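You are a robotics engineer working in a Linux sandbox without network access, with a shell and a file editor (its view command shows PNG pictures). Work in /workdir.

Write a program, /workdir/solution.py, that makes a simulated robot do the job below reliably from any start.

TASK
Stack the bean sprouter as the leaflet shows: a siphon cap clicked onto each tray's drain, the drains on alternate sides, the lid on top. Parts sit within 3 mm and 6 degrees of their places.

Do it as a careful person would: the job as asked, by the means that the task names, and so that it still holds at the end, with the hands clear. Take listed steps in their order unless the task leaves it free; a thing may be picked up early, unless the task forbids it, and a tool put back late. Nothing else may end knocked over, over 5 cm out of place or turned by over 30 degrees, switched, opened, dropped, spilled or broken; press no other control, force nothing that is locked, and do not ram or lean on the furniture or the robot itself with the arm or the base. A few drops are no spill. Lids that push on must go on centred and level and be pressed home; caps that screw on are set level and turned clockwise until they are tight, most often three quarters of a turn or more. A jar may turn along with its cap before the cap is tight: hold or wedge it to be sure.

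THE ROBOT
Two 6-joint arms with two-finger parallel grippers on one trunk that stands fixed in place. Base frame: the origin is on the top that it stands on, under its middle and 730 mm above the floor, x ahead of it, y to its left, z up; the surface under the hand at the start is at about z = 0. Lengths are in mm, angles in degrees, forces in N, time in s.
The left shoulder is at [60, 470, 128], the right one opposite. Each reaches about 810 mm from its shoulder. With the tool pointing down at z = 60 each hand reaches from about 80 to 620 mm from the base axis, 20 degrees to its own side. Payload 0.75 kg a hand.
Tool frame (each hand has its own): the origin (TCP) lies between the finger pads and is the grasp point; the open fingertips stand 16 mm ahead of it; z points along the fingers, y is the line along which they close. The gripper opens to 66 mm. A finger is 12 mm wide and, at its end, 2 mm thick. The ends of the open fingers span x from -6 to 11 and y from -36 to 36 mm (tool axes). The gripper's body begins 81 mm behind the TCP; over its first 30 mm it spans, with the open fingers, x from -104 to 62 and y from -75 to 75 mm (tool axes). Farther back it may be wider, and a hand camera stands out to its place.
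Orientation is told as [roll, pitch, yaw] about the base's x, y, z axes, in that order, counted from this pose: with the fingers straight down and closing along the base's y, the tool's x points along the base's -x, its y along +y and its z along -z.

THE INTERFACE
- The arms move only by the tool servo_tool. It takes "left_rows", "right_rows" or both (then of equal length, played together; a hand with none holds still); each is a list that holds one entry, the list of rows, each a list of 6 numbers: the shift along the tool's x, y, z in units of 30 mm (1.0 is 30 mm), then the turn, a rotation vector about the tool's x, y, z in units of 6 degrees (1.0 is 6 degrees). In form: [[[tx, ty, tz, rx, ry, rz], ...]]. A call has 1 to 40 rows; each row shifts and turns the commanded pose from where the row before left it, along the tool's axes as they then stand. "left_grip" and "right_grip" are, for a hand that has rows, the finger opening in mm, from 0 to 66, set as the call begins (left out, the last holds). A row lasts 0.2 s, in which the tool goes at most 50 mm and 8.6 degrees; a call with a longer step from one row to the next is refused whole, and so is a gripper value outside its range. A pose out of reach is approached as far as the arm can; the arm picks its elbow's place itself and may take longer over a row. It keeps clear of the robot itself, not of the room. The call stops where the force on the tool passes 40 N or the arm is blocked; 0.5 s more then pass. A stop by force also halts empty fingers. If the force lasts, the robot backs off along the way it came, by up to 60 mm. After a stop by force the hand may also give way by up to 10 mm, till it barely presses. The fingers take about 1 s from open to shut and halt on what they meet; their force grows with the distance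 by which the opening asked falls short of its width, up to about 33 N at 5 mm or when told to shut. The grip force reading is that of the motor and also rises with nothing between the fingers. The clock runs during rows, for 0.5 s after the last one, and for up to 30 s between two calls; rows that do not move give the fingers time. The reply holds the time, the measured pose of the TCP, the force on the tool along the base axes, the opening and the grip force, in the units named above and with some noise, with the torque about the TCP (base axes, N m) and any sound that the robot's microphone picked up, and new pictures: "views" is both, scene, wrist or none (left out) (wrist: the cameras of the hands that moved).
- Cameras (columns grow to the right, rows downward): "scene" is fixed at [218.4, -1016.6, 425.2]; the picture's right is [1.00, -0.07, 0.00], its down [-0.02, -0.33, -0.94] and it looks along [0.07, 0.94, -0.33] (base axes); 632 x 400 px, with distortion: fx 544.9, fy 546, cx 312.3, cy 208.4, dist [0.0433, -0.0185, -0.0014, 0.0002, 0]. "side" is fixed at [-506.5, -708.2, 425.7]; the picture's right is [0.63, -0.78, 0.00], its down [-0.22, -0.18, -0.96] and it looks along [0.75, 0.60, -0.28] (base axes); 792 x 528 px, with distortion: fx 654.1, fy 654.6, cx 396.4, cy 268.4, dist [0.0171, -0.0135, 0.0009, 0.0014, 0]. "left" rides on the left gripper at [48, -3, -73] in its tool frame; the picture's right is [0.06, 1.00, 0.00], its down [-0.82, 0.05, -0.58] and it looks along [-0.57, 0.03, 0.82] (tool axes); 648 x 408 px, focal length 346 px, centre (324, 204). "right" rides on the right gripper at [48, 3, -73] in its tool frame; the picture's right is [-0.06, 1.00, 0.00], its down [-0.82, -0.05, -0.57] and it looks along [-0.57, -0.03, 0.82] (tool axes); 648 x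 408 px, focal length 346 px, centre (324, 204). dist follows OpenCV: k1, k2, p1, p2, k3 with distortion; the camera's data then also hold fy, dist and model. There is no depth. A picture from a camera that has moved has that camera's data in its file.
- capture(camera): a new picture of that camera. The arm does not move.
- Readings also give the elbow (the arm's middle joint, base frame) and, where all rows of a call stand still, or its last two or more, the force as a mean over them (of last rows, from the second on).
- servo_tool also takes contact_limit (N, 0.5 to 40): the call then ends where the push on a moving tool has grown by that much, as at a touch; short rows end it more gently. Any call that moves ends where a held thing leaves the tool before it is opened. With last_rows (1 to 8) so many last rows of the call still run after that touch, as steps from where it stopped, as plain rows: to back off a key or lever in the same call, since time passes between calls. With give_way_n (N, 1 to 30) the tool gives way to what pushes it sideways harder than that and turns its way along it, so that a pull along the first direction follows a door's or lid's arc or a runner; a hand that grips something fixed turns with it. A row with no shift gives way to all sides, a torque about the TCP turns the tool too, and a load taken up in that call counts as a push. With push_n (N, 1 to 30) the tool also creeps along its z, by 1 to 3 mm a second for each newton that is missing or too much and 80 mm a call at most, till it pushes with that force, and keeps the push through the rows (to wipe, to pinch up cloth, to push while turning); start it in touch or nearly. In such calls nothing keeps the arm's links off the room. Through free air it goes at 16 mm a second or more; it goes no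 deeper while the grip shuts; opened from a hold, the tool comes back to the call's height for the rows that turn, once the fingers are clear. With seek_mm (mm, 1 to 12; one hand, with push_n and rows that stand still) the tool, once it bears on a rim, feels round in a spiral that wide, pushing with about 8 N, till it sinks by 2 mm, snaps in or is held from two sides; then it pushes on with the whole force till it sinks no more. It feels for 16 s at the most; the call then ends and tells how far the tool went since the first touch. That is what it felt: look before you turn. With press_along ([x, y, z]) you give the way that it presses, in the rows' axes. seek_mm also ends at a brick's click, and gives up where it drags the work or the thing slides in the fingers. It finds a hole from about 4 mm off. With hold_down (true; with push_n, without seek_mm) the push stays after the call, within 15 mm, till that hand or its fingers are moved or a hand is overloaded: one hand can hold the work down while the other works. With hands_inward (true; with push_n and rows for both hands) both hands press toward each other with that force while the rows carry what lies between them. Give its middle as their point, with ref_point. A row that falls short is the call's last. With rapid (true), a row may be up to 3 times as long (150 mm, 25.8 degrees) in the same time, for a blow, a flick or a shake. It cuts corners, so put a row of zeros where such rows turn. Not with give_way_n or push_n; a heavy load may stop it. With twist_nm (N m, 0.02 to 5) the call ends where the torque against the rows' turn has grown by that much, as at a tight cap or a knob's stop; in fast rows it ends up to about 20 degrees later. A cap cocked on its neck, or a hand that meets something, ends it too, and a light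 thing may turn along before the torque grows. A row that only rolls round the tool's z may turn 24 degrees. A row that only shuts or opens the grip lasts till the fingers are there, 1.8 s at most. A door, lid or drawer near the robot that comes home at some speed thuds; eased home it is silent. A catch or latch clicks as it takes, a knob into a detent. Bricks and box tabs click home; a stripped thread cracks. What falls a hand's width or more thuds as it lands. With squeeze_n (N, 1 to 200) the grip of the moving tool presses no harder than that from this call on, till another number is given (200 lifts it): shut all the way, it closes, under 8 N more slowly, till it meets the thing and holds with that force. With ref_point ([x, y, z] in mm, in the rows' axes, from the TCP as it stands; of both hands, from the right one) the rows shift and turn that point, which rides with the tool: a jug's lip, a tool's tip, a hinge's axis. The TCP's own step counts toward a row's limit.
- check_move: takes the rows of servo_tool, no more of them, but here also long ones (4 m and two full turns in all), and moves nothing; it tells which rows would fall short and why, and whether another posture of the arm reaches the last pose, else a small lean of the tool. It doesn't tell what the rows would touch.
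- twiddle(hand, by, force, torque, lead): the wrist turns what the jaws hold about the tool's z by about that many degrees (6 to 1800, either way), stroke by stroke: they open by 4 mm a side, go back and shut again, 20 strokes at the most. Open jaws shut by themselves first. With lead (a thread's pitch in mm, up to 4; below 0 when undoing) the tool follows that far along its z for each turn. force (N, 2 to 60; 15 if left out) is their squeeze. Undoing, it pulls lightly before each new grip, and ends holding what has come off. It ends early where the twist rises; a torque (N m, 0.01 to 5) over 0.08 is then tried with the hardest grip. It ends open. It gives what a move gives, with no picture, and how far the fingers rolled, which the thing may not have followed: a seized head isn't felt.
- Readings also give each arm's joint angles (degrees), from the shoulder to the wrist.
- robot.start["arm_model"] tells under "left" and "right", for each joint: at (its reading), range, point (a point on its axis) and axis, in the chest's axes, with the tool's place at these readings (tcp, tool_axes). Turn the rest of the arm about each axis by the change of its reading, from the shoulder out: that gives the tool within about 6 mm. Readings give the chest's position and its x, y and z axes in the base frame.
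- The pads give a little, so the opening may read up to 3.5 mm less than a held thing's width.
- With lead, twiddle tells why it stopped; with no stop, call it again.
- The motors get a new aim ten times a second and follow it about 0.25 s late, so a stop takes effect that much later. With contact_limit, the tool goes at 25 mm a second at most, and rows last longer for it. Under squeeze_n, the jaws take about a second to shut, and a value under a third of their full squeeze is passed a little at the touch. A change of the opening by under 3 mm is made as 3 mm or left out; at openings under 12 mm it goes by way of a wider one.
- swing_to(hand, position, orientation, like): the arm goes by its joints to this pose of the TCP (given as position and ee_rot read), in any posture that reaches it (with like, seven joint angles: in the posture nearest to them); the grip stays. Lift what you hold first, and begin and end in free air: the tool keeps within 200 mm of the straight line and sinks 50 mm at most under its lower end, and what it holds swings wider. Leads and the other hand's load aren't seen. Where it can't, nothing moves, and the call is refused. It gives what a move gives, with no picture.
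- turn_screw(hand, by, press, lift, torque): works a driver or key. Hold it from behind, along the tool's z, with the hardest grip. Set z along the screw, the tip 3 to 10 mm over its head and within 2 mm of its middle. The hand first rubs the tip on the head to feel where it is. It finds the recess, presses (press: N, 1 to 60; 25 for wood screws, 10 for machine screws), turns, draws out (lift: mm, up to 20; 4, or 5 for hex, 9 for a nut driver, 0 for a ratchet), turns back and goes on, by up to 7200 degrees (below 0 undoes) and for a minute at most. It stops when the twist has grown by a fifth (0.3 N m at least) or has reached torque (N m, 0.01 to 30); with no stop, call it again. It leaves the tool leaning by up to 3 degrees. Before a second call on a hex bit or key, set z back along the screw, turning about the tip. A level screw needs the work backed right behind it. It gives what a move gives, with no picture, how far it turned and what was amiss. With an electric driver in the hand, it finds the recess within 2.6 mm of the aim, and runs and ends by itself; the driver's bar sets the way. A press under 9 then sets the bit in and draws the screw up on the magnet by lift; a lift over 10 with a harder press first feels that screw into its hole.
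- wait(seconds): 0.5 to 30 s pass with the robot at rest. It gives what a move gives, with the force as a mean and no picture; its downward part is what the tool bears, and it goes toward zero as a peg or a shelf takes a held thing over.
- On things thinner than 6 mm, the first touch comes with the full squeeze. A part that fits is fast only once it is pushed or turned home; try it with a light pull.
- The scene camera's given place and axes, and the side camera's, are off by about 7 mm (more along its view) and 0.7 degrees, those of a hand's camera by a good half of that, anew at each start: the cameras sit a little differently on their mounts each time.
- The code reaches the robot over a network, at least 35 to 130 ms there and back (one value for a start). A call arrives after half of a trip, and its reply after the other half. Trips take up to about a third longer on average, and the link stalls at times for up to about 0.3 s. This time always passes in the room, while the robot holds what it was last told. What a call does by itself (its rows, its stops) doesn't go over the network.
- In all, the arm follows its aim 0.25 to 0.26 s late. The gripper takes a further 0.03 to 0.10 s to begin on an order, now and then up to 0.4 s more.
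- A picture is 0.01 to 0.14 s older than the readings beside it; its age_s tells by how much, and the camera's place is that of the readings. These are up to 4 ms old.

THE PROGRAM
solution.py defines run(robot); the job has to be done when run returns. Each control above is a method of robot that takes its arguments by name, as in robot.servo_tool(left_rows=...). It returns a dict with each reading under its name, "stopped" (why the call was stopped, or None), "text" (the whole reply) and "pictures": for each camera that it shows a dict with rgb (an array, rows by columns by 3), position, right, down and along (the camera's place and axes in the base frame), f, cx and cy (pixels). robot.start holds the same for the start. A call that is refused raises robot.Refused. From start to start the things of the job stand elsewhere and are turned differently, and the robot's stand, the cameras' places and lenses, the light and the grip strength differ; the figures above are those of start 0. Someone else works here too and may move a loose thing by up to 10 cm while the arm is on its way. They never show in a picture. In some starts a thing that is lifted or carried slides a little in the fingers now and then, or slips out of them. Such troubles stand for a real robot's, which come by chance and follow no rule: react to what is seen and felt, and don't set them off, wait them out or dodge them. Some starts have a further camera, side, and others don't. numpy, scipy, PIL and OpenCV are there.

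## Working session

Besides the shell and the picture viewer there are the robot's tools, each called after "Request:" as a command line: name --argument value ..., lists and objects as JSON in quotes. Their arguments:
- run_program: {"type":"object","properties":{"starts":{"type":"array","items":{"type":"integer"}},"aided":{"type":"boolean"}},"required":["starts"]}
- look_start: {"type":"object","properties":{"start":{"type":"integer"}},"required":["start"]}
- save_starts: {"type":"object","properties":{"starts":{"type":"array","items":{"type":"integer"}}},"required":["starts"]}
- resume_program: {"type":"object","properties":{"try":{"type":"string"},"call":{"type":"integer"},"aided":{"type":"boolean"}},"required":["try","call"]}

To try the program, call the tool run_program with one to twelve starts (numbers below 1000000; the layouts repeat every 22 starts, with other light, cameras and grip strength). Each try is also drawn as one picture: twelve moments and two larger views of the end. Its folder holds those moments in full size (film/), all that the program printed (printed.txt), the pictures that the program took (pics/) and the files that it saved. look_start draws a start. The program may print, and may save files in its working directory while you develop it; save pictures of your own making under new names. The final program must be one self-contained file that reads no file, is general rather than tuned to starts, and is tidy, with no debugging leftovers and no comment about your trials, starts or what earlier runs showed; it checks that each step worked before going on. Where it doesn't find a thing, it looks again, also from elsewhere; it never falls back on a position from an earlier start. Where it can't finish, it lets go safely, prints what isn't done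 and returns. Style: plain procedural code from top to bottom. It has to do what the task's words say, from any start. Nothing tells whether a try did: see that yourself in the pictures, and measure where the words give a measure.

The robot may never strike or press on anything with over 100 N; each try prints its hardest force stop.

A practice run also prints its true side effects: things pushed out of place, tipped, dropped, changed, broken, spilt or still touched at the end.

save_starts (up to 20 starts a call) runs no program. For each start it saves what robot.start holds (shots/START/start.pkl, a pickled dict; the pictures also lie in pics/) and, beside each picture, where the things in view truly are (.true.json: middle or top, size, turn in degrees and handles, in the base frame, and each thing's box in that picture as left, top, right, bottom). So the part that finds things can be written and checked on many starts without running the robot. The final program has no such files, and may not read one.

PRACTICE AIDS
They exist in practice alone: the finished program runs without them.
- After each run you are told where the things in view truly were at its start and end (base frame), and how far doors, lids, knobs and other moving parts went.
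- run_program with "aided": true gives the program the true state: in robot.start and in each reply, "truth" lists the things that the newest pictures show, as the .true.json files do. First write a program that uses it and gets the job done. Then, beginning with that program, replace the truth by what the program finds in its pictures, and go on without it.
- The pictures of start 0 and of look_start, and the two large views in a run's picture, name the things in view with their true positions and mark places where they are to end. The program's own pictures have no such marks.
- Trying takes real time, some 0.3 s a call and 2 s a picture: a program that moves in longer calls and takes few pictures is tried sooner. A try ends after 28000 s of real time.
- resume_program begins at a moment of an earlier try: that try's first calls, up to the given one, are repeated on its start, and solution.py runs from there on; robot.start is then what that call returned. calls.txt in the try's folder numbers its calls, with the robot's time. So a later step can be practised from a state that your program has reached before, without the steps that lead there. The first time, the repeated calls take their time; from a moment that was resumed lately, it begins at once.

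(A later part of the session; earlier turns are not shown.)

```bash
cd /workdir; wc -l src/*.py; cat src/p1_arm.py
```

```text
    44 src/dev.py
   278 src/p1_arm.py
   191 src/p2_plan.py
   378 src/p3_vision.py
   150 src/p4_survey.py
   100 src/p4b_caps.py
   250 src/p5_move.py
   692 src/p6_steps.py
    30 src/x_cap.py
     6 src/x_lid.py
    65 src/x_nest.py
    15 src/x_press.py
    19 src/x_probe.py
     9 src/x_relid.py
    30 src/x_slip.py
    18 src/x_straight.py
    36 src/x_survey.py
    25 src/x_sysid.py
     6 src/x_tilt.py
  2342 total
"""Stacks the bean sprouter: three trays with their siphon caps on the dish, the lid on top.

Lengths are in mm and angles in degrees. Poses are 4 x 4 matrices in the base frame.
"""
import cv2
import numpy as np
from scipy.spatial.transform import Rotation

robot = None
HANDS = ('left', 'right')
OTHER = {'left': 'right', 'right': 'left'}
SIDE = {'left': -1, 'right': 1}
UP = np.array([0., 0., 1.])


class GiveUp(Exception):
    """The job cannot go on."""


class Retry(Exception):
    """A step did not work and has to be begun anew."""


# ---------------------------------------------------------------- geometry

def turn(axis, angle):
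    """Pose that turns about the x (0), y (1) or z (2) axis."""
    c, s = np.cos(np.radians(angle)), np.sin(np.radians(angle))
    i, j = (axis + 1) % 3, (axis + 2) % 3
    pose = np.eye(4)
    pose[i, i], pose[i, j], pose[j, i], pose[j, j] = c, -s, s, c
    return pose


def shift(x, y, z):
    pose = np.eye(4)
    pose[:3, 3] = x, y, z
    return pose


def inverse(pose):
    back = np.eye(4)
    back[:3, :3] = pose[:3, :3].T
    back[:3, 3] = -pose[:3, :3].T @ pose[:3, 3]
    return back


def carry(pose, points):
    return np.asarray(points, float) @ pose[:3, :3].T + pose[:3, 3]


def from_steps(steps):
    """Pose from a shift and a rotation vector."""
    pose = shift(*steps[:3])
    pose[:3, :3] = cv2.Rodrigues(np.radians(np.array(steps[3:], float)))[0]
    return pose


def to_steps(pose):
    return np.r_[pose[:3, 3], np.degrees(Rotation.from_matrix(pose[:3, :3]).as_rotvec())]


def from_axes(x, y, z, place):
    pose = shift(*place)
    u, _, v = np.linalg.svd(np.column_stack([x, y, z]))
    pose[:3, :3] = u @ v
    return pose


def unit(vector):
    return vector / (np.linalg.norm(vector, axis=-1, keepdims=True) + 1e-9)


def wrap(angle):
    return (angle + 180) % 360 - 180


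def heading(vector):
    return np.degrees(np.arctan2(vector[1], vector[0]))


def lean(pose):
    return np.degrees(np.arccos(np.clip(pose[2, 2], -1, 1)))


def level(pose, z):
    """The same pose, upright and at height z."""
    return shift(pose[0, 3], pose[1, 3], z) @ turn(2, heading(pose[:3, 0]))


# ---------------------------------------------------------------- the arms

DOWN = turn(1, 180)
PAD = shift(3, 0, 10)
FLANGE = shift(199.7, 0, 0) @ turn(1, -90) @ DOWN
JOINT_LOW = np.array([-150, -60, 24, -150, 14, -171])
JOINT_HIGH = np.array([150, 66, 165, 150, 122, 171])
FRICTION = np.array([.17, .55, .35, .17, .25, .15])
STIFFNESS = np.array([1., 4, 4, .3, .7, .3])
MOUNT = {hand: from_axes([-.0599 * s, .9982, 0], [-.8166, -.0489 * s, -.5752], [-.5741, -.0344 * s, .818],
                         [47.7, 2.9 * s, -73]) for hand, s in SIDE.items()}

reading, sounds = {}, []
arm = {hand: {'zero': np.zeros(6), 'sag': np.zeros(6), 'mount': MOUNT[hand], 'grip': 66, 'load': None, 'barred': []}
       for hand in HANDS}


def chain(hand, q):
    """Tool pose, and a point on and the axis of each joint."""
    waist = shift(60, -470 * SIDE[hand], 128) @ turn(2, q[0])
    elbow = waist @ turn(1, q[1]) @ shift(59.55, 0, 300) @ turn(1, q[2] - 90)
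    wrist = elbow @ shift(300, 0, 0) @ turn(0, q[3]) @ turn(1, q[4])
    points = np.array([f[:3, 3] for f in (waist, waist, elbow, elbow, wrist, wrist)])
    axes = np.array([UP, waist[:3, 1], waist[:3, 1], elbow[:3, 0], wrist[:3, 1], wrist[:3, 0]])
    return wrist @ turn(0, q[5]) @ FLANGE, points, axes


def forward(hand, q):
    return chain(hand, q)[0]


def solve(hand, pose):
    """Joint angles for a tool pose; the arm is stretched if the pose is too far."""
    d = pose[:3, 3] - 199.7 * pose[:3, 2] - [60, -470 * SIDE[hand], 128]
    upper, crank, span = np.hypot(59.55, 300), np.arctan2(59.55, 300), np.linalg.norm(d)
    at_shoulder = np.arccos(np.clip((upper ** 2 + span ** 2 - 300 ** 2) / (2 * upper * span), -1, 1))
    at_elbow = np.arccos(np.clip((upper ** 2 + 300 ** 2 - span ** 2) / (600 * upper), -1, 1))
    q = np.degrees([np.arctan2(d[1], d[0]), np.arctan2(np.hypot(d[0], d[1]), d[2]) - at_shoulder - crank,
                    np.pi - at_elbow + crank])
    m = (turn(2, q[0]) @ turn(1, q[1] + q[2] - 90))[:3, :3].T @ pose[:3, :3] @ FLANGE[:3, :3].T
    return np.r_[q, np.degrees([np.arctan2(m[1, 0], -m[2, 0]), np.arccos(np.clip(m[0, 0], -1, 1)),
                                np.arctan2(m[0, 1], m[0, 2])])]


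def in_range(q):
    """Degrees left to the nearest joint limit."""
    return min((q - JOINT_LOW).min(), (JOINT_HIGH - q).min())


def gravity(hand, q):
    """Torque of the arm's weight on each joint, in N m."""
    pose, points, axes = chain(hand, q)
    shoulder, elbow, wrist = points[::2]
    places = np.array([shoulder + .68 * (elbow - shoulder), elbow + .35 * (wrist - elbow),
                       elbow + .84 * (wrist - elbow), wrist + 47 * pose[:3, 2],
                       wrist + 118 * pose[:3, 2] - 12 * pose[:3, 0]])
    borne = np.triu(np.tile([.79, .32, .41, .11, .6], (6, 1)), -1)
    lever = borne @ places - borne.sum(1)[:, None] * points
    return 9.81e-3 * (lever[:, 0] * axes[:, 1] - lever[:, 1] * axes[:, 0])


def bend(hand, q):
    """True joint angles less those that the motors read."""
    return arm[hand]['zero'] + arm[hand]['sag'] * gravity(hand, q)


def to_motors(hand, q):
    return q - bend(hand, q - bend(hand, q))


def motors(hand):
    pose = shift(*reading[hand + '_position'])
    pose[:3, :3] = Rotation.from_euler('xyz', reading[hand + '_ee_rot'], degrees=True).as_matrix()
    return solve(hand, pose @ DOWN)


def joints(hand):
    q = motors(hand)
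    return q + bend(hand, q)


def tool(hand):
    return forward(hand, joints(hand))


def opening(hand):
    return reading[hand + '_grip_width']


def lead(hand, q, sense):
    """How far the command has to be ahead of joints that move in the given sense."""
    load = gravity(hand, q)[1]
    ahead = FRICTION * sense + arm[hand]['bias']
    ahead[1] += .08 * abs(load) * sense[1] + .8 - .18 * load
    return ahead


def begin_arms():
    reading.update(robot.start)
    for hand in HANDS:
        arm[hand].update(bias=np.zeros(6), sense=np.zeros(6))
        q = motors(hand)
        arm[hand]['command'] = forward(hand, q + lead(hand, q, np.zeros(6)))


def send(hand, poses, grip=None):
    """Commands a run of tool poses. Returns why the arm was stopped, or None."""
    state, rows, options = arm[hand], [], {}
    for pose in poses:
        step = to_steps(inverse(state['command']) @ pose)
        count = int(max(np.linalg.norm(step[:3]) / 45, np.linalg.norm(step[3:]) / 8)) + 1
        for left in range(count, 0, -1):
            step = to_steps(inverse(state['command']) @ pose) / left
            rows.append([float(v) for v in step / [30, 30, 30, 6, 6, 6]])
            state['command'] = state['command'] @ from_steps(step)
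    if grip is not None:
        state['grip'] = options[hand + '_grip'] = float(min(grip, 66))
    for first in range(0, len(rows), 40):
        options[hand + '_rows'] = [rows[first:first + 40]]
        reading.update(robot.servo_tool(**options))
        sounds.append(str(reading.pop('heard', '')))
        if reading['stopped']:
            state.update(command=forward(hand, motors(hand)), bias=np.zeros(6))
            return reading['stopped']
        if 'out of reach' in reading['text']:
            state['bias'] = np.zeros(6)
            state['command'] = forward(hand, motors(hand) + lead(hand, motors(hand), state['sense']))
            return 'a pose was out of reach'
    return None


def follow(hand, path, speed=30., grip=None):
    """Moves through true joint positions, easing in and out; speed is in mm a row."""
    state = arm[hand]
    path = np.array([motors(hand)] + [to_motors(hand, q) for q in path])
    places = np.array([forward(hand, q)[:3, 3] for q in path])
    length = np.maximum(np.linalg.norm(np.diff(places, axis=0), axis=1), 4.5 * np.abs(np.diff(path, axis=0)).max(1))
    length = np.r_[0, np.cumsum(length + 1e-6)]
    share = np.linspace(0, 1, int(1.4 * length[-1] / speed) + 2)[1:]
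    poses, last = [], path[0]
    for at in length[-1] * (share - .12 * np.sin(2 * np.pi * share)):
        q = np.array([np.interp(at, length, column) for column in path.T])
        moves = np.abs(q - last) > .15
        state['sense'] = np.where(moves, np.sign(q - last), state['sense'])
        last = np.where(moves, q, last)
        poses.append(forward(hand, q + lead(hand, q, state['sense'])))
    return send(hand, poses + poses[-1:], grip)


def line(hand, start, end, step=12.):
    """Joint positions along a straight line between two tool poses."""
    rotation = to_steps(inverse(start) @ end)[3:]
    way = end[:3, 3] - start[:3, 3]
    count = int(max(np.linalg.norm(way) / step, np.linalg.norm(rotation) / 6)) + 1
    return [solve(hand, shift(*(way * share)) @ start @ from_steps(np.r_[0, 0, 0, rotation * share]))
            for share in np.linspace(0, 1, count + 1)[1:]]


def learn_lead(hand):
    """Takes note of how far the arm trails its command. The tool has to be in free air."""
    state, q = arm[hand], motors(hand)
    state['bias'] += solve(hand, state['command']) - q - lead(hand, q, state['sense'])


def settle(hand, pose, within, rounds, height=1.):
    """Works the friction's lag off, in free air, until pads and load are at the pose; height weighs an error in z."""
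    state, goal = arm[hand], to_motors(hand, solve(hand, pose))
    points = np.vstack([PAD[:3, 3], load_points(hand)])
    for _ in range(rounds):
        if np.linalg.norm((carry(tool(hand), points) - carry(pose, points)) * [1, 1, height], axis=1).max() < within:
            break
        error = goal - motors(hand)
        if np.abs(error).max() > 20:
            return 'it does not follow'
        active = np.abs(error) > [.08, .1, .1, .2, .2, .3]
        sense = np.where(active, np.sign(error), state['sense'])
        slack = lead(hand, goal, sense) - lead(hand, goal, state['sense'])
        command = solve(hand, state['command']) + error * [.7, 1, .9, .6, .6, .7] + slack * [.3, .85, .6, .2, .3, .2]
        state['sense'] = sense
        stopped = send(hand, [forward(hand, command)] * 2)
        if stopped:
            return stopped
    learn_lead(hand)
    return None


def set_grip(hand, width):
    return send(hand, [arm[hand]['command']] * 5, width)
```

```bash
cd /workdir; cat src/p6_steps.py | head -400
```

```text
# ---------------------------------------------------------------- looking for things

SURVEY = [(380, -390, -20, 15, 360), (370, -420, -90, 20, 350), (190, -390, -120, 25, 340), (260, -200, -90, 20, 330),
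          (400, -120, 10, 15, 330), (300, -30, 20, 30, 360), (330, -180, 45, 25, 360), (230, 0, 90, 30, 350),
          (240, -10, 150, 25, 330), (160, -160, 180, 20, 340), (310, -370, 130, 10, 330)]


def views_from(hand, poses):
    """Pictures from those of the poses to which there is a free way."""
    views = []
    for pose in poses:
        if find_way(hand, pose):
            go(hand, pose)
            views.append(look(hand))
    go(hand, park(hand))
    return views


def sweep(hand, turned=0):
    """Pictures of this hand's half of the table."""
    side = SIDE[hand]
    return views_from(hand, [view_pose(hand, (x, y * side, 20), bearing * side + turned, slant, distance)
                             for x, y, bearing, slant, distance in SURVEY])


def views_round(hand, place):
    """Pictures of a place from three sides."""
    poses = [pose for pose, _, _ in viewpoints(hand, place, (15, 30), 340, obstacles(hand), 12)]
    chosen = sorted(poses, key=lambda pose: travel(hand, pose))[:1]
    while 0 < len(chosen) < 3:
        chosen.append(max(poses, key=lambda pose: min(np.linalg.norm(pose - other) for other in chosen)))
    return views_from(hand, chosen)


def look_at(hand, target, slants, distance, cost=lambda sight: 0):
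    """A picture of the target from the viewpoint that is best for the cost, a free sight and the way to it."""
    boxes, options = obstacles(hand), []
    for pose, _, _ in viewpoints(hand, target, slants, distance, boxes):
        sight = unit(carry(pose, MOUNT[hand][:3, 3]) - target)
        blocked = max(0, 11 - distances(target + np.arange(27, distance, 4)[:, None] * sight, boxes).min())
        options.append((cost(sight) + 100 * blocked + travel(hand, pose) + whim(40), pose))
    if not options:
        raise Retry('the %s hand has no room to look' % hand)
    go(hand, min(options, key=lambda option: option[0])[1])
    return look(hand)


def nearer_hand(place):
    return 'left' if place[1] > 0 else 'right'


def loose_caps():
    return [name for name in CAPS if name in where]


def tidy(pose):
    """A cap's pose with a small lean taken for a fault of the eye."""
    axis = pose[:3, 2]
    return cap_frame(pose[:3, 3], posture(pose) * UP if posture(pose) else unit(axis * [1, 1, abs(axis[2]) > .17]))


def note_caps(views):
    """Notes the caps in the views that are not known yet. True if all are known then."""
    tray = stack[-1]
    if tray in TRAYS and tray not in capped:
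        offsets = [cap_offset(view, where[tray]) for view in views if in_picture(view, carry(where[tray], DRAIN))]
        offsets = [offset for offset in offsets if offset is not None]
        if offsets and np.linalg.norm(np.median(offsets, 0)) < 6:
            capped.append(tray)
    for place in red_places(views):
        names = [name for name in CAPS if name not in where]
        known = [where[name][:3, 3] for name in loose_caps()] + [carry(where[name], DRAIN) for name in capped]
        if len(known) < 3 and all(np.linalg.norm((place - other)[:2]) > 15 for other in known):
            found = fit_cap(views, place)
            if found and all(np.linalg.norm(found[0][:3, 3] - other) > 15 for other in known):
                where[names[0]] = tidy(found[0])
    return len(loose_caps()) + len(capped) >= 3


def move_stack(pose):
    """Notes a new place for the stack, from the pose of its top part."""
    change = level(pose, 0) @ inverse(level(where[stack[-1]], 0))
    for name in stack:
        where[name] = change @ where[name]


def note_box(views, name):
    """Notes a tray's, the dish's or the lid's new pose, on the table or on the stack. True if the views show it."""
    old = where[name]
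    near = (np.linalg.norm(GRID[..., :2] - old[:2, 3], axis=2) < 260).astype(np.float32)
    twin = {'dish': 'lid', 'lid': 'dish'}.get(name)
    heights = [old[2, 3]] if name in stack else [0, 15, where[stack[-1]][2, 3] + TOP[stack[-1]]]
    areas = [blank_out(near, where[twin], 75, 55) if twin and z < 20 else near for z in heights]
    score, _, fits = max((find_box(views, name, area, (20, 20, 8, 8, 8, 10), z) for area, z in zip(areas, heights)),
                         key=lambda found: found[0])
    if not fits:
        return False
    pose = facing(max(fits, key=merit)['pose'], old)
    if name in TRAYS and name not in capped and sprout_side(views, name, pose) < 0:
        pose = pose @ turn(2, 180)
    note('found', name, pose[:3, 3], heading(pose[:3, 0]), lean(pose), score)
    if name in stack:
        move_stack(pose)
    else:
        where[name] = level(pose, 0) if lean(pose) < 4 and pose[2, 3] < 6 else pose
    return True


def find_again(name):
    """Looks for a lost thing round its last place, then all over the table."""
    place = where[name][:3, 3]
    hand, views = nearer_hand(place - [0, 60 * name.startswith('cap'), 0]), []
    if name.startswith('cap'):
        del where[name]
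    for stage in range(3):
        views += views_round(hand, place + 10 * UP) if stage == 0 else sweep(hand if stage == 1 else OTHER[hand])
        if name == 'rack':
            return note_rack(views, np.linalg.norm(GRID - place, axis=2) < 200)
        if note_box(views, name) if name in TOP else note_caps(views):
            return None
    if name in TOP and name not in stack:
        raise GiveUp('the %s is nowhere to be seen' % name)
    return None


def miss(name):
    """Gives the present step up, as a thing is not where it should be."""
    lost.append(name)
    raise Retry('%s is not where it was' % name)


def expect_nothing_moved():
    if lost:
        raise Retry('%s has moved' % lost[0])


def survey(_):
    views = []
    for turned in (0, 15):
        views += sweep('left', turned) + sweep('right', turned)
        where.clear()
        make_sense_of(views)
        missing = [name for name in TOP if name not in where]
        if not missing and note_caps(views):
            break
    lost.clear()
    if missing:
        raise GiveUp('not found: ' + ', '.join(missing))


# ---------------------------------------------------------------- taking and letting go

def holds(hand):
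    size = arm[hand]['size']
    return max(size - 4, .6) < opening(hand) < size + 2.5


def take(hand, name, grasp, width, size, pose):
    """Goes down from just above the grasp, shuts the fingers and lifts; pose is the thing's."""
    check(hand, settle(hand, raised(grasp, 22), 1.5, 3))
    slide(hand, raised(grasp, 2), width)
    check(hand, settle(hand, grasp, 1.2, 3))
    set_grip(hand, 0)
    arm[hand].update(size=size, width=width)
    note('grip', name, opening(hand), to_steps(inverse(grasp) @ tool(hand))[:3])
    if not holds(hand):
        miss(name)
    where[name] = pose
    arm[hand].update(load=name, held=inverse(tool(hand)) @ pose)
    slide(hand, raised(tool(hand), 25))


def let_go(hand, width, height=40):
    where[arm[hand]['load']] = tool(hand) @ arm[hand]['held']
    arm[hand]['load'] = None
    set_grip(hand, width)
    slide(hand, raised(tool(hand), height))


def put_down(hand, goal):
    """Sets the load down from just above its goal."""
    name, pose = arm[hand]['load'], goal @ inverse(arm[hand]['held'])
    slide(hand, over(hand, pose, 8))
    lower(hand, pose[2, 3] - 1)
    ease_off(hand)
    let_go(hand, min(arm[hand]['width'], opening(hand) + 18), 35)
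    where[name] = shift(*where[name][:2, 3] - goal[:2, 3], 0) @ goal


def drop_off(hand):
    """Lowers the load onto whatever is below it and lets go."""
    name, boxes = arm[hand]['load'], obstacles(hand)
    points, depth = carry(tool(hand), np.vstack([load_points(hand), hand_points(opening(hand))])), 0
    while min(distances(points - depth * UP, boxes).min(), points[:, 2].min() - depth) > 1:
        depth += 1
    follow(hand, line(hand, tool(hand), raised(tool(hand), -depth)), 8.)
    lost.append(name)
    let_go(hand, opening(hand) + 18)


def clear_hand(hand):
    """Puts back what the hand holds, or notes it as lost where it fell, and parks the hand."""
    state, name = arm[hand], arm[hand]['load']
    if name:
        set_grip(hand, 0)
        spins = range(0, 360, 30) if name.startswith('cap') else [0]
        goals = (shift(*where[name][:3, 3]) @ turn(2, spin) @ shift(*-where[name][:3, 3]) @ where[name] for spin in spins)
        goal = next((goal for goal in goals if find_way(hand, raised(goal, 30) @ inverse(state['held']))), None)
        if not holds(hand):
            where[name], state['load'] = level(tool(hand) @ state['held'], 0), None
            lost.append(name)
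        elif goal is None:
            drop_off(hand)
        else:
            go(hand, raised(goal, 30) @ inverse(state['held']), 20.)
            put_down(hand, goal)
    if np.linalg.norm(tool(hand)[:3, 3] - park(hand)[:3, 3]) > 25:
        if state['grip'] == 0 and opening(hand) > .6:
            set_grip(hand, opening(hand) + 14)
        go(hand, park(hand))
    if state['grip'] < 66:
        set_grip(hand, 66)


# ---------------------------------------------------------------- trays and lid

SEATED = 4.3


def seats_of(name):
    """A tray's drain has to be on the other side than the one below. The first goes the way round that suits all."""
    pose = seat(name, where[BELOW[name]])
    if name != 'green':
        return [pose @ turn(2, 180)] + [pose] * (name == 'lid')

    def ease(first):
        layers = [raised(first, 40 * k) @ turn(2, 180 * k) for k in range(3)]
        scores = [plan_carry(nearer_hand(where[tray][:3, 3]), tray, [layers[k]], dict(zip(TRAYS[:k], layers)))[0]
                  for k, tray in enumerate(TRAYS)]
        drain = carry(layers[2], DRAIN)
        press = max((score for score, _, _ in ways_to_press(drain)), default=-60)
        stretch = np.linalg.norm(drain[:2] - [60, -470])
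        return sum(scores) + 2 * min(scores) + 3 * press - max(0, stretch - 480) / 3

    return [max((pose, pose @ turn(2, 180)), key=ease)]


def plan_box(name):
    """Looks at a tray or the lid. Gives the hand, the grasp and the seat for it."""
    seats, hand = seats_of(name), nearer_hand(where[name][:3, 3])
    hand = max(HANDS, key=lambda other: plan_carry(other, name, seats)[0] + 8 * (other == hand))
    view = look_at(hand, where[name][:3, 3] + 20 * UP, (15, 30), 310)
    fit = fit_box(view, name, where[name], (15, 15, .3 if where[name][2, 3] < 3 else 2, .5, .5, 8), (45, 24, 12, 6))
    if not fit or fit['match'] < .5:
        miss(name)
    note('look', name, to_steps(inverse(where[name]) @ fit['pose']), round(fit['match'], 2), round(fit['whole'], 2), '%.1f' % sprout_side([view], name, fit['pose']))
    where[name] = fit['pose']
    if name in TRAYS and sprout_side([view], name, fit['pose']) < -.5:
        where[name] = where[name] @ turn(2, 180)
    expect_nothing_moved()
    score, grasp, goal = plan_carry(hand, name, seats)
    if grasp is None:
        raise Retry('no grasp takes the %s to its seat' % name)
    note('plan', hand, '%.0f' % score, (grasp @ PAD)[:3, 3], '%.0f' % lean(grasp @ DOWN), thickness(name, grasp))
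    return hand, grasp, goal


def take_box(hand, name, grasp):
    go(hand, raised(where[name] @ grasp, 45))
    fit = fit_box(look(hand), name, where[name], (8, 8, 2, 1, 1, 4), (20, 10, 6))
    note('above', fit and (to_steps(inverse(where[name]) @ fit['pose']), round(fit['match'], 2), round(fit['whole'], 2)))
    if not fit or fit['match'] < .4 or np.linalg.norm(fit['pose'][:3, 3] - where[name][:3, 3]) > 9:
        miss(name)
    expect_nothing_moved()
    take(hand, name, where[name] @ grasp, thickness(name, grasp) + 30, thickness(name, grasp), where[name])


def watch_pose(eye, name, holder):
    """Where the idle hand goes to see the other one, whose tool is at the holder's pose, set a part on the stack."""
    lower_pose = where[BELOW[name]]
    target = lower_pose[:3, 3] + 40 * UP
    other_hand = np.vstack([carry(raised(holder, z), hand_points(40)) for z in (0, 45)])

    def cost(viewpoint):
        pose, bearing, slant = viewpoint
        beside = np.abs(carry(inverse(lower_pose) @ pose, MOUNT[eye][:3, 3])[:2]) - [75, 55]
        grazing = np.clip(np.minimum(beside + 20, 65 - beside), 0, 25).sum()
        room = distances(other_hand, as_boxes(arm_boxes(eye, pose))).min()
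        behind = abs(wrap(bearing - heading(holder[:3, 3] - target))) * (name != 'lid')
        return (grazing + behind / 8 + abs(slant - 45) / 2 + max(0, 15 - in_range(solve(eye, pose)))
                + 2 * max(0, 30 - room) + whim(4))

    options = viewpoints(eye, target, (35, 45, 55), 320, obstacles(eye, other_at=holder), 33 if name == 'lid' else 27)
    pose = next((pose for pose, _, _ in sorted(options, key=cost)[:6] if find_way(eye, pose)), None)
    if pose is None:
        raise Retry('the %s hand has no room to watch' % eye)
    return pose


def wiggle(hand, goal, radius):
    """Takes the load round its goal in a spiral that dies away."""
    share = np.linspace(0, 1, 41)[1:]
    sizes = radius * np.minimum(1, np.minimum(4 * share, 2.2 * (1 - share)))
    path = [goal @ shift(size * np.cos(angle), size * np.sin(angle), 0) @ turn(2, .3 * size * np.sin(angle * 5 / 3))
            for size, angle in zip(sizes, 8 * np.pi * share)]
    check(hand, follow(hand, [solve(hand, pose @ inverse(arm[hand]['held'])) for pose in path], 2.))


def gap(goal, pose):
    """How far the highest corner stands above its seat, or the middle beside it."""
    off = inverse(goal) @ pose
    return max(carry(off, ring(75, 55, 5, 0, 2))[:, 2].max(), np.linalg.norm(off[:2, 3]) - 1)


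def fit_part(view, name, guess):
    """The pose of a tray or the lid that may be tilted; None if the picture does not show it near the guess."""
    if name == 'lid':
        fit = fit_lid(view, guess, (6, 6, 6, 3, 3, 3))
    else:
        fit = fit_outline(view, name, guess, (6, 6, 6, 3, 3, 3), (40, 24, 12, 6))
    note('  part', fit and (to_steps(inverse(DEV['goal']) @ fit['pose']), round(fit['match'], 2), 'gap %.1f' % gap(DEV['goal'], fit['pose'])))
    return fit['pose'] if fit and fit['match'] > (.3 if name == 'lid' else .4) else None


def watch(hand):
    """The pose of this hand's load as the other hand's camera sees it."""
    state = arm[hand]
    pose = fit_part(look(OTHER[hand]), state['load'], tool(hand) @ state['held'])
    if pose is None or not holds(hand):
        raise Retry('the %s is not seen in the hand' % state['load'])
    state['held'] = inverse(tool(hand)) @ pose
    return pose


def nest(hand, goal):
    """Lowers the load from just above its goal and works it into its seat."""
    state = arm[hand]
    for within, rounds in ((2, 3), (.9, 12)):
        check(hand, settle(hand, over(hand, raised(goal, FOOT) @ inverse(state['held']), 6), within, rounds, .3))
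        watch(hand)
    expect_nothing_moved()
    check(hand, lower(hand, (goal @ inverse(state['held']))[2, 3] - 1))
    for radius, most in ((3, 2.2), (5, SEATED), (6, SEATED)):
        if gap(goal, watch(hand)) < most:
            return
        wiggle(hand, raised(goal, -1), radius)
    if gap(goal, watch(hand)) > SEATED:
        raise Retry('the %s does not go into its seat' % state['load'])


def stack_middle(view, lid):
    """The lid's seat straight above the lowest parts of the stack, at the height at which this camera sees the lid."""
    usual = facing(seat('lid', where['orange']), lid)
    rise = lid[2, 3] - usual[2, 3]
    green = fit_outline(view, 'green', raised(where['green'], rise), (5, 5, .05, .02, .02, 1), (12, 6))
    if green is None:
        return level(lid, lid[2, 3])
    guess = level(green['pose'], rise)
    dish = fit_outline(view, 'dish', guess, (1, 1, .05, .02, .02, .5), ()) or green
    note('  base', [(f['pose'][:2, 3], round(f['match'], 2)) for f in (green, dish)], shear())
    return level(shift(*(guess[:3, 3] + 2 * dish['pose'][:3, 3]) / 3 - usual[:3, 3]) @ usual, lid[2, 3])


def straighten(hand, goal):
    """Each seat has some play. Swaying the lid, just clear of its seat, about the stack's middle lines the trays up."""
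    state, eye = arm[hand], OTHER[hand]
    middle = stack_middle(look(eye), goal)
    for _ in range(3):
        set_grip(hand, 0)
        z = min(watch(hand)[2, 3], goal[2, 3])
        for sway in (2.5, -2, 0):
            pose = level(middle, z + 2) @ shift(sway, sway, 0)
            check(hand, settle(hand, pose @ inverse(state['held']), .7, 6, .4))
        ease_off(hand)
        set_grip(hand, state['size'] + 20)
        view = look(eye)
        lid = fit_part(view, 'lid', middle)
        if lid is None:
            break
        middle = stack_middle(view, lid)
        note('  off', (lid - middle)[:3, 3])
        if np.linalg.norm((lid - middle)[:2, 3]) < 1.3 and gap(level(middle, goal[2, 3]), lid) < SEATED:
            break
    return level(middle, goal[2, 3])


def covered(name):
    """Whether something lies on this part of the stack."""
    return name in stack and any(where[other][2, 3] > where[name][2, 3] + 20 for other in TOP
                                 if np.linalg.norm((where[other] - where[name])[:2, 3]) < 70)


def stack_up(name):
    """Sets a tray or the lid on the stack, while the other hand's camera guides it and checks its seat."""
    free_caps()
    hand, grasp, goal = plan_box(name)
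    eye, below = OTHER[hand], BELOW[name]
    go(eye, watch_pose(eye, name, goal @ grasp))
```

```bash
cd /workdir; sed -n 400,700p src/p6_steps.py; cat src/dev.py
```

```text
    go(eye, watch_pose(eye, name, goal @ grasp))
    take_box(hand, name, grasp)
    DEV['tag'] = 'ref ' + name
    fit = fit_outline(look(eye), below, where[below], (8, 8, 3, .15, .15, 5))
    DEV['tag'] = 'set ' + name
    if not fit or fit['match'] < (.2 if covered(below) else .4):
        miss(below)
    note('ref', to_steps(inverse(where[below]) @ fit['pose']), round(fit['match'], 2), round(fit['whole'], 2))
    goal = DEV['goal'] = facing(seat(name, fit['pose']), goal)
    move_stack(fit['pose'])
    go(hand, raised(goal, 32) @ inverse(arm[hand]['held']))
    watch(hand)
    nest(hand, goal)
    if name == 'lid':
        goal = straighten(hand, goal)
    let_go(hand, arm[hand]['size'] + 22)
    DEV['tag'] = 'after ' + name
    pose = fit_part(look(eye), name, where[name])
    DEV['tag'] = ''
    if pose is None:
        miss(name)
    if gap(goal, pose) > SEATED:
        where[name] = pose
        raise Retry('the %s has not stayed in its seat' % name)
    where[name] = facing(seat(name, where[below]), goal)
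    stack.append(name)
    move_stack(pose)
    sounds.clear()


# ---------------------------------------------------------------- caps

def inspect_cap(name):
    """Looks at a cap's end from close by, to be sure of its place and of where its mouth is."""
    pose = where[name]
    view = look_at(nearer_hand(pose[:3, 3] - [0, 60, 0]), pose[:3, 3], (25, 40, 52), 200,
                   lambda sight: -600 * min(abs(sight @ pose[:3, 2]), .8))
    fits = cap_fits([view], pose)
    if not fits:
        miss(name)
    seen, vote = blend(fits, pose, (3, 3, 3, 4, 4, 4)), bore_vote(fits[0])
    note('inspect', name, pose[:3, 3], to_steps(inverse(pose) @ seen), 'vote %.2f' % vote, round(fits[0]['match'], 2))
    where[name] = tidy(cap_frame(seen[:3, 3], seen[:3, 2] * (-1 if vote < 0 else 1)))
    expect_nothing_moved()


def take_cap(hand, name, width, grasp, cap):
    set_grip(hand, width)
    go(hand, raised(grasp, 35))
    fits = cap_fits([look(hand)], cap)
    seen = blend(fits, cap, (3, 3, 3, 5, 5, 5))
    note('above cap', seen[:3, 3] - cap[:3, 3], 'axis %.0f' % lean(inverse(cap) @ seen), fits and ('vote %.2f' % bore_vote(fits[0]), round(fits[0]['match'], 2)))
    if not fits or lean(inverse(cap) @ seen) > 12 or bore_vote(fits[0]) < -.5:
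        miss(name)
    expect_nothing_moved()
    move = shift(*seen[:3, 3] - cap[:3, 3])
    take(hand, name, move @ grasp, width, 23 if abs(grasp[:3, 1] @ cap[:3, 2]) > .7 else 18, move @ cap)


def see_held_cap(hand):
    """A picture from the hand, by which the cap's pose between the fingers is brought up to date."""
    state, view = arm[hand], look(hand)
    if not holds(hand):
        raise Retry('the cap has left the fingers')
    for pivot in (0, 25, -25):
        guess = tool_of(view) @ PAD @ turn(1, pivot) @ inverse(PAD) @ state['held']
        fit = fit_outline(view, 'cap', guess, (3, .5, 3, 1, 8, 1), (24, 12, 6, 4))
        note('  in hand', pivot, fit and (to_steps(inverse(state['held']) @ state['mount'] @ fit['seen']), round(fit['match'], 2), round(fit['whole'], 2)))
        if fit and fit['match'] > .5:
            state['held'] = state['mount'] @ fit['seen']
            break
    return view


def cap_edge(view):
    """The picture row at which the held cap's top ends between the fingers."""
    state = arm[view['hand']]
    middle = project(view, carry(inverse(state['mount']) @ state['held'], CAP_LENGTH / 2 * UP))
    red = pixels(mask_of(view, 'cap'), middle + np.stack(np.meshgrid(np.arange(-5, 6.), np.arange(60.)), -1))
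    return middle[1] + red.mean(1).sum()


def move_cap(hand, name, width, grasp, cap, goal):
    take_cap(hand, name, width, grasp, cap)
    go(hand, raised(goal, 30) @ inverse(arm[hand]['held']), 20.)
    DEV['tag'] = 'put'
    see_held_cap(hand)
    DEV['tag'] = ''
    expect_nothing_moved()
    put_down(hand, goal)
    where[name] = tidy(where[name])


def see_tray(view, tray):
    """Notes the stack's place from a picture of the top tray's drain end, and gives that tray's pose."""
    if arm[view['hand']]['load']:
        hide(view, mask_of(view, 'open'), load_points(view['hand']))
    fit = fit_outline(view, tray, where[tray], (8, 8, 2, .5, .5, 3), (40, 20, 10, 6))
    note('  tray', fit and (to_steps(inverse(where[tray]) @ fit['pose']), round(fit['match'], 2), round(fit['whole'], 2)))
    if not fit or fit['match'] < .4:
        miss(tray)
    offset = hole_offset(view, fit['pose'])
    note('  hole', offset)
    pose = fit['pose'] if offset is None else fit['pose'] @ shift(*offset)
    move_stack(pose)
    return pose


def slip_on(tray):
    """Slips the held cap over the tray's drain and lets go."""
    state, name, lifted = arm['right'], arm['right']['load'], tool('right')
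    mouth, edge, doubted = shift(0, 0, -CAP_LENGTH / 2), None, False
    for aside in ((0, 0), (0, 0), (0, 0), (2, 0), (-2, 0), (0, 2), (0, -2)):
        if edge is None:
            DEV['tag'] = 'lifted'
            edge = cap_edge(see_held_cap('right'))
            room, goal = best_spin(where[tray] @ shift(*DRAIN), state['held'], obstacles('right'))
            note('  spin', '%.0f' % room, '%.0f' % lean(goal @ inverse(state['held']) @ DOWN))
            if room < 2:
                raise Retry('the cap has turned in the fingers')
            go('right', raised(goal, 55) @ inverse(state['held'] @ mouth))
        DEV['tag'] = 'hover ' + tray
        view = look('right')
        DEV['tag'] = 'slip ' + tray
        note('  edge %.1f' % (cap_edge(view) - edge))
        doubted = not doubted and abs(cap_edge(view) - edge) > 4
        if doubted or not holds('right'):
            go('right', lifted)
            edge = None
            continue
        goal[:3, 3] = carry(see_tray(view, tray), DRAIN)
        expect_nothing_moved()
        pose = goal @ shift(*aside, 0) @ inverse(state['held'] @ mouth)
        slide('right', raised(pose, 10))
        check('right', settle('right', over('right', pose, 6), .8, 16, .25))
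        note('  aim', (tool('right') @ state['held'] @ mouth)[:3, 3] - goal[:3, 3], cap_truth(tray))
        stopped = lower('right', pose[2, 3] - 6)
        for _ in range(2):
            if not stopped and tool('right')[2, 3] > pose[2, 3] - 7:
                stopped = bear_down('right', 4)
        note('  low', (tool('right') @ state['held'] @ mouth)[:3, 3] - goal[:3, 3], cap_truth(tray))
        if tool('right')[2, 3] < pose[2, 3] - 5:
            capped.append(tray)
            state['load'] = None
            del where[name]
            set_grip('right', 28)
            return slide('right', raised(tool('right'), 50))
        check('right', stopped)
        slide('right', raised(pose, 55))
    raise Retry('the cap does not go over the drain')


def next_move(name, placed=None):
    """Hand and plan of the move that brings a cap nearer to standing free on its mouth; None if there is none."""
    later = obstacles('right', [name], {'tower': where['dish']}, park('left'))
    for hand in ('right', 'left'):
        boxes = obstacles(hand, [name], placed, park(OTHER[hand]))
        plan = hand == 'right' and plan_standing(name, boxes, later) or plan_laying(hand, name, boxes, later)
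        if plan:
            return hand, plan
    return None


def free_caps():
    """Moves the caps that the grown stack would wall in."""
    for name in loose_caps():
        if not next_move(name, {'tower': where['dish']}) and next_move(name):
            inspect_cap(name)
            move = next_move(name)
            if move:
                clear_hand(OTHER[move[0]])
                move_cap(move[0], name, *move[1])
            for hand in HANDS:
                clear_hand(hand)


def bring_cap(tray):
    """Gets a loose cap to stand on its mouth, takes it from above and slips it over the tray's drain."""
    if not loose_caps():
        note_caps(sweep('right', 15) + sweep('left', 15))

    def ease(name):
        grasps = cap_grasps(name, [0, 20, -20], obstacles('right', [name]))
        in_tray = any(np.linalg.norm((where[name] - where[other])[:2, 3]) < 55 for other in TRAYS)
        return (grasps[0][0] if grasps else -20) + 100 * in_tray + 10 * posture(where[name])

    name = next((name for name in sorted(loose_caps(), key=ease, reverse=True)
                 if plan_fitting(name, tray, obstacles('right', [name])) or next_move(name)), None)
    if name is None:
        raise GiveUp('no loose cap is within reach')
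    inspect_cap(name)
    for _ in range(4):
        plan = plan_fitting(name, tray, obstacles('right', [name], other_at=park('left')))
        move = ('right', plan) if plan else next_move(name)
        if not move:
            break
        clear_hand(OTHER[move[0]])
        if plan:
            take_cap('right', name, *plan)
            return slip_on(tray)
        move_cap(move[0], name, *move[1])
    raise Retry('there is no way to take the cap')


def press_cap(tray):
    """Presses the cap on the drain home with the shut fingertips."""
    expected = carry(where[tray], DRAIN)
    ways = ways_to_press(expected)
    if not ways:
        raise Retry('no hand has room to press the cap')
    _, hand, pose = max(ways, key=lambda way: way[0])
    clear_hand(OTHER[hand])
    go(hand, raised(pose, 45))
    DEV['tag'] = 'press ' + tray
    view = look(hand)
    seen = see_tray(view, tray)
    offset = cap_offset(view, seen)
    note('  on drain', hand, offset, cap_truth(tray))
    if offset is None or np.linalg.norm(offset) > 8:
        capped.remove(tray)
        name = next(name for name in CAPS if name not in where)
        where[name] = shift(*expected)
        miss(name)
    pose = shift(*carry(seen, DRAIN + offset) - expected) @ pose
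    slide(hand, raised(pose, 10), 0)
    check(hand, settle(hand, raised(pose, 6), 1.2, 6, .3))
    stopped = lower(hand, pose[2, 3] - 5)
    for depth in range(8):
        if stopped or 'snap' in ' '.join(sounds):
            break
        stopped = bear_down(hand, 4)
    note('  pressed', depth, (tool(hand) - pose)[:3, 3], set(sounds), reading[hand + '_contact_force'], reading['stopped'], cap_truth(tray))
    slide(hand, raised(pose, 45))
    DEV['tag'] = ''
    if 'snap' not in ' '.join(sounds):
        raise Retry('the cap has not clicked')


def fit_siphon(tray):
    if tray not in capped:
        bring_cap(tray)
    press_cap(tray)


# ---------------------------------------------------------------- the job

def persist(step, name, tries=8):
    """Does a step, and begins it anew, with empty hands and all lost things found, when it goes wrong."""
    setbacks.clear()
    while len(setbacks) < tries:
        try:
            for hand in sorted(HANDS, key=lambda hand: (not find_way(hand, park(hand)), bool(arm[hand]['load']))):
                clear_hand(hand)
            while lost:
                lost.sort(key=lambda other: other in stack)
                if lost[0] in where and not covered(lost[0]):
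                    find_again(lost[0])
                lost[:] = [other for other in lost if other != lost[0]]
            return step(name)
        except (Retry, robot.Refused, np.linalg.LinAlgError, cv2.error) as trouble:
            print('Trying again: %s.' % trouble)
            setbacks.append(trouble)
    raise GiveUp('it went wrong %d times' % tries)


def withdraw(hand):
    """Empties the hand and takes it away, as far as that can be done."""
    for way_out in (clear_hand, drop_off, clear_hand):
        try:
            if way_out is clear_hand or arm[hand]['load']:
                way_out(hand)
        except (Retry, robot.Refused) as trouble:
            print('While letting go: %s.' % trouble)


def run(given):
    global robot
    robot = given
    begin_arms()
    steps = [('find the parts', survey, None)]
    for tray in TRAYS:
        steps += [('stack the %s tray' % tray, stack_up, tray), ('click a cap into the %s tray' % tray, fit_siphon, tray)]
    steps += [('put the lid on', stack_up, 'lid'), ('clear the hands', lambda _: None, None)]
    for done, (_, step, name) in enumerate(steps):
        try:
            note('==', _)
            persist(step, name)
        except GiveUp as reason:
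            for hand in HANDS:
                withdraw(hand)
            print('Giving up: %s. Not done: %s.' % (reason, '; '.join(words for words, _, _ in steps[done:])))
            return
    print('The sprouter is stacked.')


# ---- development wrapper
import pickle, time, os, sys, traceback
LOG=[]; DEV={'tag':''}
np.set_printoptions(suppress=True,precision=1,linewidth=170,legacy='1.25')
class Logged:
    def __init__(s,r): s.r=r; s.start=r.start; s.Refused=r.Refused; LOG.append(dict(name='start',args={},r=r.start,tag=''))
    def __getattr__(s,name):
        def call(**a):
            r=getattr(s.r,name)(**a)
            LOG.append(dict(name=name,args=a,r=r,tag=DEV['tag'],cmd={h:arm[h].get('command') for h in HANDS},where=dict(where),arm={h:dict(arm[h]) for h in HANDS},state=(list(stack),list(capped),list(lost))))
            if r.get('truth'): DEV['truth']=r['truth']
            if r.get('stopped') or r.get('heard'): note('!!',(r.get('stopped') or '')[:90],r.get('heard',''))
            return r
        return call
def truth(name): return [t for t in DEV['truth'] or [] if name in t['name']]
def cap_truth(tray):
    t=truth(tray); c=truth('siphon')
    if not t or not c: return ''
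    d=carry(shift(*t[0]['centre'])@turn(2,t[0]['yaw']),[45,0,2]); c=min(c,key=lambda c:np.linalg.norm(c['centre']-d))
    return 'T%s t%d'%(c['centre']-d+[0,0,-11.5],c['tilt'])
def shear():
    T={n:t for t in DEV['truth'] or [] for n in ('dish','green','yellow','orange','lid') if n in t['name']}
    if len(T)<5: return ''
    c=np.array(T['dish']['centre'])
    return 'T%s '%c[:2]+' '.join('%d:%d'%tuple(np.subtract(T[n]['centre'],c)[:2]) for n in ('green','yellow','orange','lid'))+' z%d'%T['lid']['centre'][2]
def start_number(): return int(os.getcwd().split('start')[-1].split('_')[0])
NOTES=[]
def note(*a): NOTES.append(" ".join(" ".join(str(x) for x in (len(LOG)-1,)+a).replace("array(","").replace("(","").replace(")","").replace(",","").split()))
_print=print
def print(*a): note('>>',*a); _print(len(LOG)-1,*a)
_run=run
def run(r):
    DEV['truth']=r.start.get('truth')
    try: _run(Logged(r))
    except Exception: note(traceback.format_exc()); raise
    finally:
        pickle.dump(LOG,open('log.pkl','wb')); open('notes.txt','w').write('\n'.join(NOTES)+'\n')
def restore(run,k):
    L=pickle.load(open('/workdir/runs/%s/log.pkl'%run,'rb')); e=L[k]; where.update(e['where']); reading.update([x for x in L[:k+1] if x['name']!='capture'][-1]['r']); stack[:],capped[:],lost[:]=e['state']
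    for h in HANDS:
        arm[h].update(e['arm'][h])
        if e['r'].get('stopped') and h+'_rows' in e['args']: arm[h].update(command=forward(h,motors(h)),bias=np.zeros(6))
```

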